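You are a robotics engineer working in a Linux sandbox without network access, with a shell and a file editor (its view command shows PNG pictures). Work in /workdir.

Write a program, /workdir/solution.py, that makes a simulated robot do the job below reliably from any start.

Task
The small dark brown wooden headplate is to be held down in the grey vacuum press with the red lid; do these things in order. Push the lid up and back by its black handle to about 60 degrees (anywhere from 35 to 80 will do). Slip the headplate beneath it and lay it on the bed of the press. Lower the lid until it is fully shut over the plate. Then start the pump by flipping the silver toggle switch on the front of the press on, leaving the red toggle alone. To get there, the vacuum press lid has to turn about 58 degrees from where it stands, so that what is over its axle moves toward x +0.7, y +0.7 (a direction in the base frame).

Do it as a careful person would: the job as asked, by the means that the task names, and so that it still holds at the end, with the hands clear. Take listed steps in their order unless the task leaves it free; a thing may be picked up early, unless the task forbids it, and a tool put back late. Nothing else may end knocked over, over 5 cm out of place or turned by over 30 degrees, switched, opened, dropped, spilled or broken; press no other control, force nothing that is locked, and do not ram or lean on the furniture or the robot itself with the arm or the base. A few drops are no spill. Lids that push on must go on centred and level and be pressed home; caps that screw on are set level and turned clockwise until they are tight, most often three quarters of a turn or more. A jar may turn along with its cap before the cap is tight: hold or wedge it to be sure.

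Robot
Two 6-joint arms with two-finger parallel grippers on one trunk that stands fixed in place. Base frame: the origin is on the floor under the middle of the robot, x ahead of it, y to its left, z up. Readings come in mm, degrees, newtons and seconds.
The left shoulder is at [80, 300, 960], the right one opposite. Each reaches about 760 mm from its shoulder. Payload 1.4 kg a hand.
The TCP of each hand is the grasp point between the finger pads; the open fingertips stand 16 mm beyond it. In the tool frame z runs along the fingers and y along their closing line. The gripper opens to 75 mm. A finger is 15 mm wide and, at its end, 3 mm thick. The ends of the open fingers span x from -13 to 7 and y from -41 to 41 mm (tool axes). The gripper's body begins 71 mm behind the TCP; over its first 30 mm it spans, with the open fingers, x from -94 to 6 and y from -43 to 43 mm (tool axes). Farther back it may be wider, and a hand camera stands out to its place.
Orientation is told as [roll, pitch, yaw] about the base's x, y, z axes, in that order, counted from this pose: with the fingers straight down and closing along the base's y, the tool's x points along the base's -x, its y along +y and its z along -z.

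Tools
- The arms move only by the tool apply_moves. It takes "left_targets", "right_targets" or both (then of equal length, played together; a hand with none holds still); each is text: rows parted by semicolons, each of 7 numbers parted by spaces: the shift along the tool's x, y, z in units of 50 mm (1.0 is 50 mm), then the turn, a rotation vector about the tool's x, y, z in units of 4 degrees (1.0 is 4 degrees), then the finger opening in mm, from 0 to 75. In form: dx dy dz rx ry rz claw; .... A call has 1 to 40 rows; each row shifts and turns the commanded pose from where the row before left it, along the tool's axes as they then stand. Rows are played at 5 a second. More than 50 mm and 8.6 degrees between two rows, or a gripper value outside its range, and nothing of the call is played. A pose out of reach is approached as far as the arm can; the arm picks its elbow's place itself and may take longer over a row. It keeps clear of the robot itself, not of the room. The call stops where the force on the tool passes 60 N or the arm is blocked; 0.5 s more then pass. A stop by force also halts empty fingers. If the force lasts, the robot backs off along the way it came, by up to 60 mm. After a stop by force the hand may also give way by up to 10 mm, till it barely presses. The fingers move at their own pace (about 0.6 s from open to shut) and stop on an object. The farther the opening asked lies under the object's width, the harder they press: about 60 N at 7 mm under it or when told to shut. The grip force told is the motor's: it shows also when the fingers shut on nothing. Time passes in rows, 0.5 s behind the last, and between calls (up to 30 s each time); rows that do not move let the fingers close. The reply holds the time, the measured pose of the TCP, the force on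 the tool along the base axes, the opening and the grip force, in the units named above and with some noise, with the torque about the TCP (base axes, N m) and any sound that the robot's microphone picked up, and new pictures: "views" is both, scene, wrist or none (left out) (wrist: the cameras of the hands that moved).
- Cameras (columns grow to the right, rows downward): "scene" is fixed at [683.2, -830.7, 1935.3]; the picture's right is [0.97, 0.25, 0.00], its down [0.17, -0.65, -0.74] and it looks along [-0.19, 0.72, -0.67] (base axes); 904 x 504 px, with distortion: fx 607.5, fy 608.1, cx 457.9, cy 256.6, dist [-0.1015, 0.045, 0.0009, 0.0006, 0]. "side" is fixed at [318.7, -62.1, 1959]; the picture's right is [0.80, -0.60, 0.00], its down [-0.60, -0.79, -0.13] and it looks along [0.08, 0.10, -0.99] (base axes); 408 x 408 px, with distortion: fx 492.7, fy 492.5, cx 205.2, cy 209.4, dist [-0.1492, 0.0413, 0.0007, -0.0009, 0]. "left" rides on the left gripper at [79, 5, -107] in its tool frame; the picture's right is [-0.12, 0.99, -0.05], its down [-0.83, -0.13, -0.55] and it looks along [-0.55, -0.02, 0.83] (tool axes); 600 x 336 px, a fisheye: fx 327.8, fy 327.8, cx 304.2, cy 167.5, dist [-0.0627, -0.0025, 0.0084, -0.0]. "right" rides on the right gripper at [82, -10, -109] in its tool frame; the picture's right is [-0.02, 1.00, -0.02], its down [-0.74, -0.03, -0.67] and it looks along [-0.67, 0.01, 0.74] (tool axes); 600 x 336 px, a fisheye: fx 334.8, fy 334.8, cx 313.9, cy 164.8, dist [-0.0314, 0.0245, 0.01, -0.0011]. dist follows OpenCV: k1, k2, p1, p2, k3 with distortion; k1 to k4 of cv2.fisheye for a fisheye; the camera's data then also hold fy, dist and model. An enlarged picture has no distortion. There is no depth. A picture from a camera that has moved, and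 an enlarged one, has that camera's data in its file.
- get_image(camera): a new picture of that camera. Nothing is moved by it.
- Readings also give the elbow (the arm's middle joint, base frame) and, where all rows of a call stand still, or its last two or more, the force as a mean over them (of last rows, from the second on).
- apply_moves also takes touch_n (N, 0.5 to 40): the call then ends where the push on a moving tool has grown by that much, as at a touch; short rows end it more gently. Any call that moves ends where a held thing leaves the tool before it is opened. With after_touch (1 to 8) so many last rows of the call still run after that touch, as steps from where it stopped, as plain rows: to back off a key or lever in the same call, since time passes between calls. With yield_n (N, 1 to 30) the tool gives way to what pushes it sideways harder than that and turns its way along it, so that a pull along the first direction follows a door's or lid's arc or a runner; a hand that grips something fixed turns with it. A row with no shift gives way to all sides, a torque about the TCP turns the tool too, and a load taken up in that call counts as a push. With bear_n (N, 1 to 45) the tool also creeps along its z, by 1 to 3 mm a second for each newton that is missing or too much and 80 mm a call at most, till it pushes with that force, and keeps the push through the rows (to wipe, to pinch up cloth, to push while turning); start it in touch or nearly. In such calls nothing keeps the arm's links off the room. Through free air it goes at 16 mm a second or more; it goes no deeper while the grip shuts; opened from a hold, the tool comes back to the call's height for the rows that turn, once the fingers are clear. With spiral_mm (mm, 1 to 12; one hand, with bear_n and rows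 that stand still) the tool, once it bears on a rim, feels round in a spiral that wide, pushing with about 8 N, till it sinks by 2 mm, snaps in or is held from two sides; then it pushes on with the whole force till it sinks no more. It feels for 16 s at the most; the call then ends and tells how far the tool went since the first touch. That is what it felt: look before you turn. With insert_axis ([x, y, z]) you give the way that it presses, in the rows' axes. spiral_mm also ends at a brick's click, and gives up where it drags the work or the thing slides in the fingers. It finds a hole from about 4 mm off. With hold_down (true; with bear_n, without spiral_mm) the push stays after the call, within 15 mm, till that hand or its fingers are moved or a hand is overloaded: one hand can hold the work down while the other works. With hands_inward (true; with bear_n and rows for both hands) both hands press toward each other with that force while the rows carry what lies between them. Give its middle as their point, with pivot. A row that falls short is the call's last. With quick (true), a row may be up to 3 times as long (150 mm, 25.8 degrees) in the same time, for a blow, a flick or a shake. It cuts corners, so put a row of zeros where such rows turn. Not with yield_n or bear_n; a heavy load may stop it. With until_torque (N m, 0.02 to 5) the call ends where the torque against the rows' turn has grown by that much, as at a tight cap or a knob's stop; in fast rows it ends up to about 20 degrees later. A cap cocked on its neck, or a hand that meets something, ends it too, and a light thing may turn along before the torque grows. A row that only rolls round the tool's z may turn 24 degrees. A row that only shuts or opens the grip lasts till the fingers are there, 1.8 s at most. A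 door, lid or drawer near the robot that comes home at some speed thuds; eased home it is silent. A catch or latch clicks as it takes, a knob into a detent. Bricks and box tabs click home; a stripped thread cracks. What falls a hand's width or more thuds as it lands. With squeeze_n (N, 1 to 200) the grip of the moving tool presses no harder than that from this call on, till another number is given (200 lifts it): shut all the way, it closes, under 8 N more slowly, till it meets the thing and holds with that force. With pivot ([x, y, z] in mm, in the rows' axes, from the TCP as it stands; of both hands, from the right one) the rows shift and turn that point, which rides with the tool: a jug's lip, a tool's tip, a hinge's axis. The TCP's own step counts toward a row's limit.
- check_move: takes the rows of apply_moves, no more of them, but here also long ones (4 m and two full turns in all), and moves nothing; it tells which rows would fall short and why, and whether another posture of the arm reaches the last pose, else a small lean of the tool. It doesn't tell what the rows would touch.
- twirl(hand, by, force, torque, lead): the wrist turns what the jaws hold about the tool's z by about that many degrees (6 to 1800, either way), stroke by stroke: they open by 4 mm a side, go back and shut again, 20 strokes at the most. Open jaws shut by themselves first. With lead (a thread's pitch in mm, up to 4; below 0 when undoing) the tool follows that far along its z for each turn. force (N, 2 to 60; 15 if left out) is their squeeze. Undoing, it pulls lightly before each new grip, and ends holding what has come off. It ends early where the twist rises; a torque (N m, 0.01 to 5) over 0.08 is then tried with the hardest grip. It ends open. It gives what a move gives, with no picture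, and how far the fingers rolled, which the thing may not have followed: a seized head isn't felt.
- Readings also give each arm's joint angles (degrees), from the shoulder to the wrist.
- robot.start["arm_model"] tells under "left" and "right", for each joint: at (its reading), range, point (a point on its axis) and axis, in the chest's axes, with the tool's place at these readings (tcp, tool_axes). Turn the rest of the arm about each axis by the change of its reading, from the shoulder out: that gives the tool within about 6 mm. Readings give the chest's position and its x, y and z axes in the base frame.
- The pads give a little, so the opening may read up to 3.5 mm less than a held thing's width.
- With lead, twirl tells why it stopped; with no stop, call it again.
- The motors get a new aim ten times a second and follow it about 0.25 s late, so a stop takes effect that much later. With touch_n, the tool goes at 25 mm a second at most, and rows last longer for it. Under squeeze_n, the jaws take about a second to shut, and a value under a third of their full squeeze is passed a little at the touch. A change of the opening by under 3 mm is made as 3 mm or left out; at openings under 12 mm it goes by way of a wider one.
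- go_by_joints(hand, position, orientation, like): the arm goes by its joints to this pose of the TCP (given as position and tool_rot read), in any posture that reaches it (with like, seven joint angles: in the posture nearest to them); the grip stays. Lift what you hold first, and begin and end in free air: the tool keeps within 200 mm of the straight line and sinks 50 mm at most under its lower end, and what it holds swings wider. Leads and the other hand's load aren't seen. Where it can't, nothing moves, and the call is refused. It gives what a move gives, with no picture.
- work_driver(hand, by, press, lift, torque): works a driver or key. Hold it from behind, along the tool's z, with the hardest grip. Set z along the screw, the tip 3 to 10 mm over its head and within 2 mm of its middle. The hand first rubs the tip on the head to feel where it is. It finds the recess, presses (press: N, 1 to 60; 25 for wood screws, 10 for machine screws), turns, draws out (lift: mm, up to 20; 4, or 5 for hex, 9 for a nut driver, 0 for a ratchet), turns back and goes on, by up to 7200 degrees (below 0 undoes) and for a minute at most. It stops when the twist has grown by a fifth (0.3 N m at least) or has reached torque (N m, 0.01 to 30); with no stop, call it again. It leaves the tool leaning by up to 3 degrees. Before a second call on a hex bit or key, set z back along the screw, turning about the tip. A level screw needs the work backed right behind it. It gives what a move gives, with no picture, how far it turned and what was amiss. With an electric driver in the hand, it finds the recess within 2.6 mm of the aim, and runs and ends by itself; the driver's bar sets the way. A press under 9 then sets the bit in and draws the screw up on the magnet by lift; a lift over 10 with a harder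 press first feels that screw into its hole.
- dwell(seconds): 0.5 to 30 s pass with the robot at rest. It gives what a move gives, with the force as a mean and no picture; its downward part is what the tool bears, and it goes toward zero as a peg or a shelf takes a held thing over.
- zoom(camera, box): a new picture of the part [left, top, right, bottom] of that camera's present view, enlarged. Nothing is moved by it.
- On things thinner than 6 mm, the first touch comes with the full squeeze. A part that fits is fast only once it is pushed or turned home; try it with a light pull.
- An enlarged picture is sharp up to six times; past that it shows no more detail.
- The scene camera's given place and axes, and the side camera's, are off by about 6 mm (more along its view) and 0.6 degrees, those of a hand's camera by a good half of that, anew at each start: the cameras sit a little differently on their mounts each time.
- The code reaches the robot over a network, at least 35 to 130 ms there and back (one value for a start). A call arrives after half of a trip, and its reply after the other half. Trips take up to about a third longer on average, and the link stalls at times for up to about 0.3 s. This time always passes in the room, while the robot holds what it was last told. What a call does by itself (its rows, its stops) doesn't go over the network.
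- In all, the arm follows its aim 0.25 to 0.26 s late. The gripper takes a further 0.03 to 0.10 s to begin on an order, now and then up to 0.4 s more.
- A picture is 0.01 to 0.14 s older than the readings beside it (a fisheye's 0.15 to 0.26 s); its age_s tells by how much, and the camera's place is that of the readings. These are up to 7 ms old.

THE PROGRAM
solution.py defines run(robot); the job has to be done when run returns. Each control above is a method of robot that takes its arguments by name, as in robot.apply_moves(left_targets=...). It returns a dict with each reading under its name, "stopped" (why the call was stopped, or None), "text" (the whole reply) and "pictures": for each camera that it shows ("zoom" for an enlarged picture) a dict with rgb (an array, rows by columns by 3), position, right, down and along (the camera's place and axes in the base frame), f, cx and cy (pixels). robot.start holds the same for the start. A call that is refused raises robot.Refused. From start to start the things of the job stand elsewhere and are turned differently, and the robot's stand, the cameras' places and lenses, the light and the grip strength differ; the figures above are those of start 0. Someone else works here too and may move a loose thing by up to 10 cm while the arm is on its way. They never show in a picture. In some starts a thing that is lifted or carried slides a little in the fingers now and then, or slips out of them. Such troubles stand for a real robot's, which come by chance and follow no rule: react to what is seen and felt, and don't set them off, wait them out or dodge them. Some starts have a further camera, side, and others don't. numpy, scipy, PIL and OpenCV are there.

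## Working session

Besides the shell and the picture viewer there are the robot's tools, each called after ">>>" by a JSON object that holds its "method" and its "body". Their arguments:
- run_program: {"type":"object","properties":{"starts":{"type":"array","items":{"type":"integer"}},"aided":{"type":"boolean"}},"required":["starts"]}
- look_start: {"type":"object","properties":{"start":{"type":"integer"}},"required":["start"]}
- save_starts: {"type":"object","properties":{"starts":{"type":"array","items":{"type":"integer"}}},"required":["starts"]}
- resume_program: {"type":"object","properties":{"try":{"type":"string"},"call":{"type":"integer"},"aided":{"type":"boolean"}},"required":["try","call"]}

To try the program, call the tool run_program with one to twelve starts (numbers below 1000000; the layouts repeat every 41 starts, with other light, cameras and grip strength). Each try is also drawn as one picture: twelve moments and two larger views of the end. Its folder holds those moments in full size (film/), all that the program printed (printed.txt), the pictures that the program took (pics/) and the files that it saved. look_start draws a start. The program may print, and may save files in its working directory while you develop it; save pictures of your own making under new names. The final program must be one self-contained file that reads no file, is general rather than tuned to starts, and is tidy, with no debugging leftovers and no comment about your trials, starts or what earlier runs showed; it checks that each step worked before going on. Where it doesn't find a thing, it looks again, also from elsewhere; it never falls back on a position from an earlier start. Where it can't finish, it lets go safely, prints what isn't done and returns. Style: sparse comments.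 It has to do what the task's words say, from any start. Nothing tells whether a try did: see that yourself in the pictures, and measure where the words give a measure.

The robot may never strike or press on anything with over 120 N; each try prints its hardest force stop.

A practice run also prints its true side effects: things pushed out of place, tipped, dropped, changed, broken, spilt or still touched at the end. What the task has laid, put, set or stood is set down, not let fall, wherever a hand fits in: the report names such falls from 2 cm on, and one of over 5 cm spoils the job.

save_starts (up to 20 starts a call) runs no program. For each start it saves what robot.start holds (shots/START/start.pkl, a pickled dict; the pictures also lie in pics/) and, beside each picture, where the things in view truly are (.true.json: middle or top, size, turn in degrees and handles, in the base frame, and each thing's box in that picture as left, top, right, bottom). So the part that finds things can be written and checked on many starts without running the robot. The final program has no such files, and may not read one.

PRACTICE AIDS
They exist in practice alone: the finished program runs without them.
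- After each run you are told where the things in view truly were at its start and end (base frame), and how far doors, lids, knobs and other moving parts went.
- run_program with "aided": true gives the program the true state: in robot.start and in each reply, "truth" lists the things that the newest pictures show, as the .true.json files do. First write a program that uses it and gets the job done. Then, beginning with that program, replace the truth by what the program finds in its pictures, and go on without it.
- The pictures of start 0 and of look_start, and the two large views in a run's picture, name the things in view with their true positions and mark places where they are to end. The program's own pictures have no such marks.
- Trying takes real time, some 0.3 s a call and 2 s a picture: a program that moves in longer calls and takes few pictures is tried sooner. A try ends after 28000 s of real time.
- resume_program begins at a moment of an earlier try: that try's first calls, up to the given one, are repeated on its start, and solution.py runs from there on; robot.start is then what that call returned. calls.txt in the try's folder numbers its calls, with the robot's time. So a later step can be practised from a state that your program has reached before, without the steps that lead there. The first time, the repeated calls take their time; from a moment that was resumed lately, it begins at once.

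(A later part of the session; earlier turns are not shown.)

```bash
cd /workdir && cat src/d_fit.py src/e_see.py; cat mk lg t27.py off.py ed.py; ls runs
```

```text
from c_model import *  # build

RED, MAROON, BLACK, PANEL, GREY = (180, 90, 68), (130, 45, 33), (32, 28, 25), (46, 42, 39), (85, 81, 76)
WOOD, WHITE, WALNUT, STEEL = (145, 100, 53), (200, 175, 140), (76, 51, 37), (130, 112, 92)


class Box:
    def __init__(self, part, box, paint):
        self.part, self.paint = part, paint
        self.low, self.high = np.array(box, float)

    def hit(self, eye, rays):
        rays = np.where(np.abs(rays) < 1e-9, 1e-9, rays)
        a, b = (self.low - eye) / rays, (self.high - eye) / rays
        near, far = np.minimum(a, b).max(1), np.maximum(a, b).min(1)
        return np.where((near < far) & (near > 0), near, np.inf)

    def edges(self, eye):
        for k in range(3):
            i, j = (k + 1) % 3, (k + 2) % 3
            for a, b in itertools.product((self.low, self.high), repeat=2):
                start = self.low.copy()
                start[i], start[j] = a[i], b[j]
                end = start.copy()
                end[k] = self.high[k]
                facing = (eye - start) * (2 * start - self.low - self.high) > 0
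                if facing[i] or facing[j]:
                    yield start, end


class Rod:
    def __init__(self, part, ends, radius, paint):
        self.part, self.paint, self.radius = part, paint, radius
        self.start, self.end = np.array(ends, float)
        self.axis, self.length = unit(self.end - self.start), np.linalg.norm(self.end - self.start)

    def hit(self, eye, rays):
        up, rise = (eye - self.start) @ self.axis, rays @ self.axis + 1e-12
        off, flat = eye - self.start - up * self.axis, rays - rise[:, None] * self.axis
        a, b = (flat * flat).sum(1) + 1e-12, flat @ off
        root = np.sqrt(np.maximum(b * b - a * (off @ off - self.radius**2), 0))
        caps = np.array([-up / rise, (self.length - up) / rise])
        near, far = np.maximum((-b - root) / a, caps.min(0)), np.minimum((root - b) / a, caps.max(0))
        return np.where((near < far) & (near > 0), near, np.inf)

    def edges(self, eye):
        side = self.radius * unit(np.cross(self.axis, eye - self.start))
        yield self.start + side, self.end + side
        yield self.start - side, self.end - side
        a = np.linspace(0, 2 * np.pi, int(self.radius) + 8)[:, None]
        for centre in (self.start, self.end):
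            ring = centre + np.cos(a) * side + np.sin(a) * np.cross(self.axis, side)
            yield from zip(ring, ring[1:])


class Fan:
    """Triangles that share their first corner."""

    def __init__(self, part, corners, paint):
        self.part, self.paint, self.corners = part, paint, np.array(corners, float)

    def hit(self, eye, rays):
        near = np.full(len(rays), np.inf)
        for a, b in self.edges(eye):
            mix = rays @ np.linalg.inv(np.array([self.corners[0], a, b]) - eye)
            inside = (mix > 0).all(1)
            near[inside] = np.minimum(near[inside], 1 / mix[inside].sum(1))
        return near

    def edges(self, eye):
        return zip(self.corners[1:], self.corners[2:])


BACKDROP = [
    Box("press", BENCH_BOX, WOOD),
    Box("press", BOARD_BOX, WOOD),
    Box("press", OUTLET_BOX, None),
    Box("press", ((-110, -155, -4), (110, 155, 0)), BLACK),
    Rod("press", (GAUGE + 10 * EX, GAUGE), 35, PANEL),
]
PRESS_SOLIDS = [
    Box("press", ((-130.3, -198.5, BENCH_Z), (130.3, 198.5, BENCH_Z + 1.5)), GREY),
    Box("press", ((-130.5, -178, BENCH_Z + 1.5), (130, 178, -3.7)), GREY),
    Box("press", ((-131, -174.6, BENCH_Z + 1.6), (-125, 174.6, -11)), PANEL),
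    Rod("press", (GAUGE, GAUGE - 0.2 * EX), 32.8, WHITE),
    Rod("press", carry(lever_frame(-THROW, VENT), LEVER_ENDS), 3.9, MAROON),
] + [Box("press", box, BLACK) for box in RIM_BOXES]
LID_SOLIDS = [Box("lid", LID_BOX, RED), Box("lid", DIAPHRAGM_BOX, RED),
              Rod("lid", (BAR - 42.5 * EY, BAR + 42.5 * EY), 4.7, BLACK)]
LID_SOLIDS += [Rod("lid", ((BAR[0], y, LID_TOP), BAR + y * EY), 3.6, BLACK) for y in (-POST, POST)]
FIXTURES = PRESS_SOLIDS + LID_SOLIDS + BACKDROP
LEVER_SOLID = Rod("lever", LEVER_ENDS, 3.6, STEEL)
PLATE_SOLID = Box("plate", (-PLATE_HALF, PLATE_HALF), WALNUT)
FINGER_OUTLINE = np.array([(7, 0, -63), (7, 23.2, -63), (7, 23.1, -50.3), (7, 7.3, -12), (7, 2.7, 14.2),
                           (7, 0.4, 16), (-5.5, 0, 16), (-42, 2.5, -19), (-75, 4.8, -50)])


def finger_solids(gap):
    return [Fan("hand", (FINGER_OUTLINE + gap / 2 * EY) * [1, side, 1], PANEL) for side in (1, -1)]


def cast(solids, poses, rays):
    """Distance to, and index of, the first solid along each ray from the camera."""
    local = {part: (inv(t)[:3, 3], rays @ t[:3, :3]) for part, t in poses.items()}
    hits = np.array([s.hit(*local[s.part]) for s in solids])
    return hits.min(0), np.where(np.isfinite(hits.min(0)), hits.argmin(0), -1)


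class Outline:
    """The visible edge points of a set of solids, each with the colour step expected across it."""

    def __init__(self, view, traced, others, poses, spacing=6.0, border=4):
        solids = traced + others
        points, tangents, owners = [np.zeros((0, 3))], [np.zeros((0, 3))], []
        for n, solid in enumerate(traced):
            pose = poses[solid.part]
            run = 0.0
            for start, end in solid.edges(inv(pose)[:3, 3]):
                dense = np.linspace(start, end, int(np.linalg.norm(end - start) / 1.5) + 2)
                steps = np.linalg.norm(np.diff(view.pixels(carry(pose, dense)), axis=0), axis=1)
                marks = np.r_[run, run + np.cumsum(steps)]
                run = marks[-1]
                chosen = ((dense[1:] + dense[:-1]) / 2)[np.diff(marks // spacing) > 0]
                points.append(chosen)
                tangents.append(np.tile(unit(end - start), (len(chosen), 1)))
                owners += [n] * len(chosen)
        self.points, self.owner = np.vstack(points), np.array(owners, int)
        self.part = np.array([s.part for s in solids])[self.owner]
        seen = self.placed(poses)
        pixels = view.pixels(seen)
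        along = unit(view.pixels(self.placed(poses, self.points + np.vstack(tangents))) - pixels)
        self.normal = along[:, ::-1] * [1, -1]
        keep = view.holds(pixels, border) & (seen[:, 2] > 15)
        self.step = np.zeros((len(keep), 3))
        if keep.any():
            keep[keep] = sample(view.hidden, pixels[keep][None])[0] == 0
        if keep.any():
            at, normal, depth = pixels[keep], self.normal[keep], np.linalg.norm(seen[keep], axis=1)
            paints = tones([s.paint or [np.nan] * 3 for s in solids] + [WOOD])
            (far_a, a), (far_b, b) = (cast(solids, poses, view.rays(at + d * normal)) for d in (1.5, -1.5))
            self.step[keep] = step = np.nan_to_num(paints[a] - paints[b])
            clear = cast(solids, poses, unit(seen[keep]))[0] > depth - 2.5
            own = (a == self.owner[keep]) | (b == self.owner[keep])
            keep[keep] = clear & own & (np.linalg.norm(step, axis=1) > 0.2)
        for name in ("points", "owner", "part", "normal", "step"):
            setattr(self, name, getattr(self, name)[keep])
        self.size = np.linalg.norm(self.step, axis=1)
        self.weight = np.minimum(self.size / 0.7, 1)

    def placed(self, poses, points=None):
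        points = self.points if points is None else points
        out = np.zeros_like(points)
        for part, pose in poses.items():
            out[self.part == part] = carry(pose, points[self.part == part])
        return out

    def match(self, steps):
        """How well colour steps (..., point, 3) agree with the expected ones, 0 to 1."""
        along = (steps * self.step).sum(-1) / self.size
        likeness = np.maximum(along, 0) / np.sqrt((steps * steps).sum(-1) + 1e-6)
        return np.tanh(2.2 * along / self.size) * likeness**2


class Fit:
    """Lays the edges of the traced solids over a picture. place(p) gives each part's pose in the
    camera's frame, for numbers p that are expected to be 0 with a deviation of 1."""

    def __init__(self, view, traced, others, place, count):
        self.view, self.traced, self.others, self.place = view, traced, others, place
        self.p, self.spread, self.outline = np.zeros(count), np.eye(count), None
        self.score, self.share, self.found = -np.inf, 0.0, np.zeros(0, bool)
        for p in [self.p] + self.guesses():
            self.refine(p)

    def slopes(self, outline, p):
        seen = outline.placed(self.place(p))
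        return seen, np.array([(outline.placed(self.place(p + 0.01 * e)) - seen) / 0.01 for e in np.eye(len(p))])

    def guesses(self):
        """Annealed random search, from blurred edges to sharp ones."""
        view, rng = self.view, np.random.default_rng(1)
        outline = Outline(view, self.traced, self.others, self.place(self.p), 11.0, -25)
        if len(outline.points) < 8:
            return []
        seen, slopes = self.slopes(outline, self.p)
        moves = ((view.pixels(seen + 0.01 * slopes) - view.pixels(seen)) * outline.normal).sum(-1) / 0.01
        stiffness = moves @ moves.T / moves.shape[1]
        cloud = self.p + 1.3 * rng.normal(size=(1500, len(self.p)))
        for blur in (10, 7, 5, 3.5, 2.5):
            pixels = view.pixels(seen + np.tensordot(cloud - self.p, slopes, 1))
            slope = sample(view.gradient(blur), pixels)
            steps = slope[..., :3] * outline.normal[:, :1] + slope[..., 3:] * outline.normal[:, 1:]
            shown = view.holds(pixels, 2) & (sample(view.hidden, pixels) == 0)
            score = np.where(shown, outline.match(steps), 0.25) @ outline.weight / outline.weight.sum()
            best = cloud[np.argsort(0.003 * (cloud * cloud).sum(1) - score)[:60]]
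            jitter = np.linalg.cholesky(np.linalg.inv(4 * np.eye(len(self.p)) + stiffness * (2.2 / blur)**2))
            cloud = np.vstack([best, np.repeat(best, 10, 0) + rng.normal(size=(600, len(self.p))) @ jitter.T])
        picks = []
        for p in best:
            if all((p - other) @ stiffness @ (p - other) > 16 for other in picks):
                picks.append(p)
        return picks[:3]

    def refine(self, p):
        view = self.view
        for round_, reach in enumerate((10, 7, 5, 3, 3)):
            if round_ in (0, 3):
                outline = Outline(view, self.traced, self.others, self.place(p))
                if len(outline.points) < 8:
                    return
            seen, slopes = self.slopes(outline, p)
            pixels = view.pixels(seen)
            offset, strength = self.nearest_edges(outline, pixels, reach)
            moves = (((view.pixels(seen + 0.01 * slopes) - pixels) * outline.normal).sum(-1) / 0.01).T
            change = np.zeros(len(p))
            for scale in (reach / 2, reach / 3, reach / 4):
                weight = outline.weight * strength / (1 + ((offset - moves @ change) / scale)**2)**2 / 4
                spread = np.linalg.inv(moves.T * weight @ moves + np.eye(len(p)))
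                change = spread @ (moves.T @ (weight * offset) - p)
            p = p + change
        found = (np.abs(offset - moves @ change) < 1.6) & (strength > 0.3)
        score = outline.weight @ (found - 0.4) - 0.5 * p @ p
        if score > self.score:
            self.p, self.score, self.spread, self.outline, self.found = p, score, spread, outline, found
            self.share = outline.weight @ found / outline.weight.sum()

    def nearest_edges(self, outline, pixels, reach):
        offsets = np.arange(-reach - 2, reach + 2.1, 0.5)
        at = pixels + offsets[:, None, None] * outline.normal
        across = outline.normal[:, ::-1] * [1.2, -1.2]
        rgb = sum(sample(self.view.smooth, at + k * across) for k in (-1, 0, 1)) / 3
        tone = tones(rgb)
        match = outline.match(tone[8:] - tone[:-8])
        offsets = offsets[4:-4]
        sharp = np.linalg.norm(rgb[6:-2] - rgb[2:-6], axis=-1)
        pick = (match * np.sqrt(sharp) * np.exp(-0.5 * (offsets[:, None] / reach)**2)).argmax(0)
        near = np.abs(offsets[:, None] - offsets[pick]) <= 1.5
        weight = np.maximum(sharp * near - 0.6 * (sharp * near).max(0), 0) + 1e-9
        return offsets @ weight / weight.sum(0), match[pick, np.arange(len(pick))]

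    def support(self, solids):
        """How many edge points of these solids were found, and their share of the visible ones."""
        if self.outline is None:
            return 0, 0.0
        own = np.isin(self.outline.owner, [self.traced.index(s) for s in solids])
        return self.found[own].sum(), self.found[own].sum() / max(own.sum(), 1)
from d_fit import *  # build

HANDS = ("left", "right")
CAMERA_DOUBT = (7, 7, 14, 0.6, 0.6, 0.6)
PRESS_DOUBT = (20, 20, 20, 0.01, 0.01, 4)
ARM_DOUBTS = {"joints": (0.5, 0.5, 0.5, 3.5, 2.5, 3), "stand": (3, 3, 3, 0.5, 0.8, 0.1),
              "lens": (2.5, 2.5, 4.5, 0.3, 0.3, 0.3)}
ARM_DRIFTS = {"joints": (0.12, 0.12, 0.12, 0.3, 0.3, 0.3), "stand": (0.8, 0.8, 0.8, 0, 0, 0)}


class Survey:
    """Kalman estimate of how far the press, the cameras and the joints are from where they are read."""

    def __init__(self):
        doubts = {"press": PRESS_DOUBT, "scene": CAMERA_DOUBT, "side": CAMERA_DOUBT}
        doubts.update({(hand, kind): d for hand in HANDS for kind, d in ARM_DOUBTS.items()})
        self.slot = {name: slice(6 * n, 6 * n + 6) for n, name in enumerate(doubts)}
        self.cov = np.diag(np.concatenate(list(doubts.values()))**2)
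        self.state = np.zeros(len(self.cov))
        self.guess = np.eye(4)

    def error(self, name, state=None):
        return (self.state if state is None else state)[self.slot[name]]

    def press(self, state=None):
        return self.guess @ from_step(self.error("press", state))

    def loosen(self, hand, amount):
        for kind, drift in ARM_DRIFTS.items():
            slot = self.slot[hand, kind]
            self.cov[slot, slot] += amount * np.diag(np.square(drift))

    def modes(self, pose):
        """The six changes of state, one deviation each, that move pose(state)."""
        back = inv(pose(self.state))
        slope = np.array([to_step(pose(self.state + 0.01 * e) @ back) for e in np.eye(len(self.state))]).T / 0.01
        return self.cov @ slope.T @ np.linalg.inv(np.linalg.cholesky(slope @ self.cov @ slope.T)).T

    def learn(self, modes, fit):
        self.state = self.state + modes @ fit.p[:6]
        self.cov = self.cov - modes @ (np.eye(6) - fit.spread[:6, :6]) @ modes.T


def flatten(view, plane, low, high, cell):
    """The picture seen square-on over part of a plane: tones, their camera points and which are in view."""
    x, y = np.meshgrid(np.arange(low[0], high[0], cell), np.arange(low[1], high[1], cell))
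    points = carry(plane, np.stack([x, y, 0 * x], -1))
    pixels = view.pixels(points)
    shown = view.holds(pixels) & (sample(view.hidden, pixels) == 0)
    shown &= unit(points)[..., 2] > (0.2 if view.fisheye else 0.55)
    return tones(sample(view.smooth, pixels)), points, shown


def rectangles(value, shown, half, low, cell, count):
    """Poses and strengths of the rectangles in which value stands out most from all around them."""
    border = 3.5 * cell
    reach = int((np.hypot(*half) + 1.5 * border) / cell)
    grid = np.stack(np.meshgrid(*[np.arange(-reach, reach + 1) * cell] * 2), -1)
    layers = (np.stack([np.ones_like(value), value, value**2], -1) * shown[..., None]).astype(np.float32)

    def patch(mask):
        sums = cv2.filter2D(layers, -1, (mask / mask.sum()).astype(np.float32), borderType=cv2.BORDER_CONSTANT)
        share = np.maximum(sums[..., 0], 1e-3)
        return share, sums[..., 1] / share, sums[..., 2] / share

    yaws, scores = np.arange(0, 180, 7.5), []
    for yaw in yaws:
        local = grid @ turn(2, yaw)[:2, :2]
        out = np.abs(local) - half
        share, mean, square = patch(out.max(-1) < -cell / 2)
        level = np.sqrt(np.maximum(square - mean**2, 0)) + 0.04
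        score = 0
        for k, sign in itertools.product((0, 1), (-1, 1)):
            strip = (out[..., k] > cell / 2) & (out[..., k] < border) & (out[..., 1 - k] < 0)
            seen, around, _ = patch(strip & (sign * local[..., k] > 0))
            score = score + np.sqrt(seen) * np.arcsinh((mean - around) / level) / 4
        scores.append(np.where(share > 0.3, score * np.sqrt(share), 0))
    best, turned, found = np.max(scores, 0), np.argmax(scores, 0), []
    for _ in range(count):
        row, column = np.unravel_index(best.argmax(), best.shape)
        at = (low[0] + column * cell, low[1] + row * cell, 0)
        if best[row, column] > 0.35:
            found.append(frame(turn(2, yaws[turned[row, column]]), at))
        cv2.circle(best, (int(column), int(row)), int(np.mean(half) / cell), 0, -1)
    return found


def search_press(view, height):
    """Pose of the press, from a red rectangle of the lid's size near the given height, and its score."""
    plane, low, cell = shift(0, 0, height + LID_TOP), (-500, -1400), 10.0
    tone, _, shown = flatten(view, inv(view.pose) @ plane, low, (1200, 1400), cell)
    best = (0.0, None)
    for spot in rectangles(tone @ [0, 1, -0.6], shown, LID_HALF, low, cell, 3):
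        for yaw in (0, 180):
            guess = shift(0, 0, height) @ spot @ frame(turn(2, yaw))
            if inv(guess)[0, 3] > 0:
                continue

            def place(p, seen=inv(view.pose) @ guess):
                pose = seen @ from_step(p[:6] * [14, 14, 18, 0.6, 0.6, 4])
                return {"press": pose, "lid": pose @ lid_frame(2 * p[6])}

            fit = Fit(view, PRESS_SOLIDS + LID_SOLIDS, BACKDROP, place, 7)
            if fit.share > 0.5 and fit.score > best[0]:
                pose = view.pose @ place(fit.p)["press"]
                best = (fit.score, frame(turn(2, heading(pose)), pose[:3, 3]))
    return best


def plate_spots(view, poses, inside):
    """Likely poses of the plate, in the press frame, on the bench or (inside) on the bed."""
    floor, low, high = (0, (-104, -149), (104, 149)) if inside else (BENCH_Z, (-188, -380), (198, 348))
    plane, cell = shift(0, 0, floor + 2 * PLATE_HALF[2]), 4.0
    tone, points, shown = flatten(view, poses["press"] @ plane, low, high, cell)
    points = points.reshape(-1, 3)
    depth, behind = cast(FIXTURES, poses, unit(points))
    ground = [n for n, solid in enumerate(FIXTURES) if solid.paint == (BLACK if inside else WOOD)]
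    shown &= ((depth > np.linalg.norm(points, axis=1)) & np.isin(behind, ground)).reshape(shown.shape)
    contrast = unit(tones(WALNUT) - tones(PANEL if inside else WOOD))
    spots = rectangles(tone @ contrast, shown, PLATE_HALF[:2], low, cell, 3)
    return [shift(0, 0, floor + PLATE_HALF[2]) @ spot for spot in spots]


def read_gauge(view, press):
    """The vacuum in kPa that the gauge's red needle shows, or None if it isn't made out."""
    dial = press @ frame(np.column_stack([-EY, EZ, -EX]), GAUGE)
    scale = np.arange(-10, 110, 0.5)
    spokes = turn(2, 225 - 2.7 * scale)[:, None, :, 0] * np.arange(10, 24, 0.5)[:, None]
    pixels = view.pixels(carry(dial, spokes.reshape(-1, 3))).reshape(len(scale), -1, 2)
    redness = tones(sample(view.smooth, pixels))[..., 1].mean(1)
    redness = np.convolve(redness - np.median(redness), np.ones(7) / 7, "same")
    peak = redness.argmax()
    rival = redness[np.abs(scale - scale[peak]) > 10].max()
    return scale[peak] if view.holds(pixels).all() and redness[peak] > max(2 * rival, 0.03) else None
python build.py a_geom b_kin c_model d_fit e_see f_arm g_cell h_plan i_job $1
#!/bin/bash
# usage: lg run start [from] [count]
grep -v "   fit \|TEXT \['stops so far[^']*'\]" runs/$1_start$2/dbg.txt | sed -e "s/array//g; s/the commanded pose is now the measured one//; s/  */ /g; s/\[ /[/g; s/ \]/]/g" | awk -v a=${3:-0} '$1>=a' | cut -c1-${W:-170} | head -${4:-200}
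import re,sys,glob,numpy as np
# tangential force and lag against lid angle
for f in sorted(glob.glob(f'runs/{sys.argv[1]}_*/dbg.txt')):
    mode=None;out={}
    for l in open(f):
        m=re.search(r'(OPEN_LID|SHUT_LID|LOAD_PLATE|START_PUMP)',l)
        if m: mode=m.group(1)
        if 'push' in l and mode in('OPEN_LID','SHUT_LID'):
            v=[np.array(x.split(),float) for x in re.findall(r'\[([-\d\. ]+)\]',l)[:3]]
            a=float(re.search(r'lid (-?[\d.]+)',l).group(1));t=np.array([np.sin(np.radians(a+10)),0,np.cos(np.radians(a+10))])
            out.setdefault(mode,[]).append('%.0f:%.1f/%.0f'%(a,v[0]@t,v[2]@t))
        if 'thud' in l: out.setdefault(mode,[]).append('THUD')
    for k in out:
        if k[:4] in sys.argv[2:]: print(f[9:-8],k[:4],*out[k])
from dev import *
import time
class Fake:
    def __init__(s,n): s.start=start(n)
def offline(n,Cell):
    c=Cell(Fake(n));T=truth(n);c.survey.guess=press_truth(T);c.plate=inv(c.survey.guess)@plate_truth(T);c.plate[2,3]=-107;return c
def restore(n,Cell,path):
    c=Cell(Fake(n%41));j,s,A=pickle.load(open(path,'rb'));c.__dict__.update(j);c.survey.__dict__.update(s)
    for a,d in zip(c.arms,A): a.__dict__.update(d)
    return c
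def between(p,a,b,new):
    p='src/'+p+'.py';s=open(p).read();i=s.index(a);j=s.index(b,i+1) if b else len(s);open(p,'w').write(s[:i]+new+s[j:])
def rep(p,a,b):
    p='src/'+p+'.py';s=open(p).read();assert s.count(a)==1,(p,a,s.count(a));open(p,'w').write(s.replace(a,b))
003_start6
003_start7
004_start7
005_start25
006_start1
006_start10
006_start25
006_start27
006_start3
006_start5
007_start10
007_start25
007_start5
008_start25
008_start5
009_start12
010_start10
010_start107
010_start2
010_start25
010_start27
010_start5
010_start53
010_start66
011_start0
011_start12
012_start1
012_start12
012_start2
012_start3
012_start5
012_start7
013_start17
013_start18
013_start22
013_start24
013_start28
013_start3
013_start4
013_start8
014_start8
015_start25
015_start3
```

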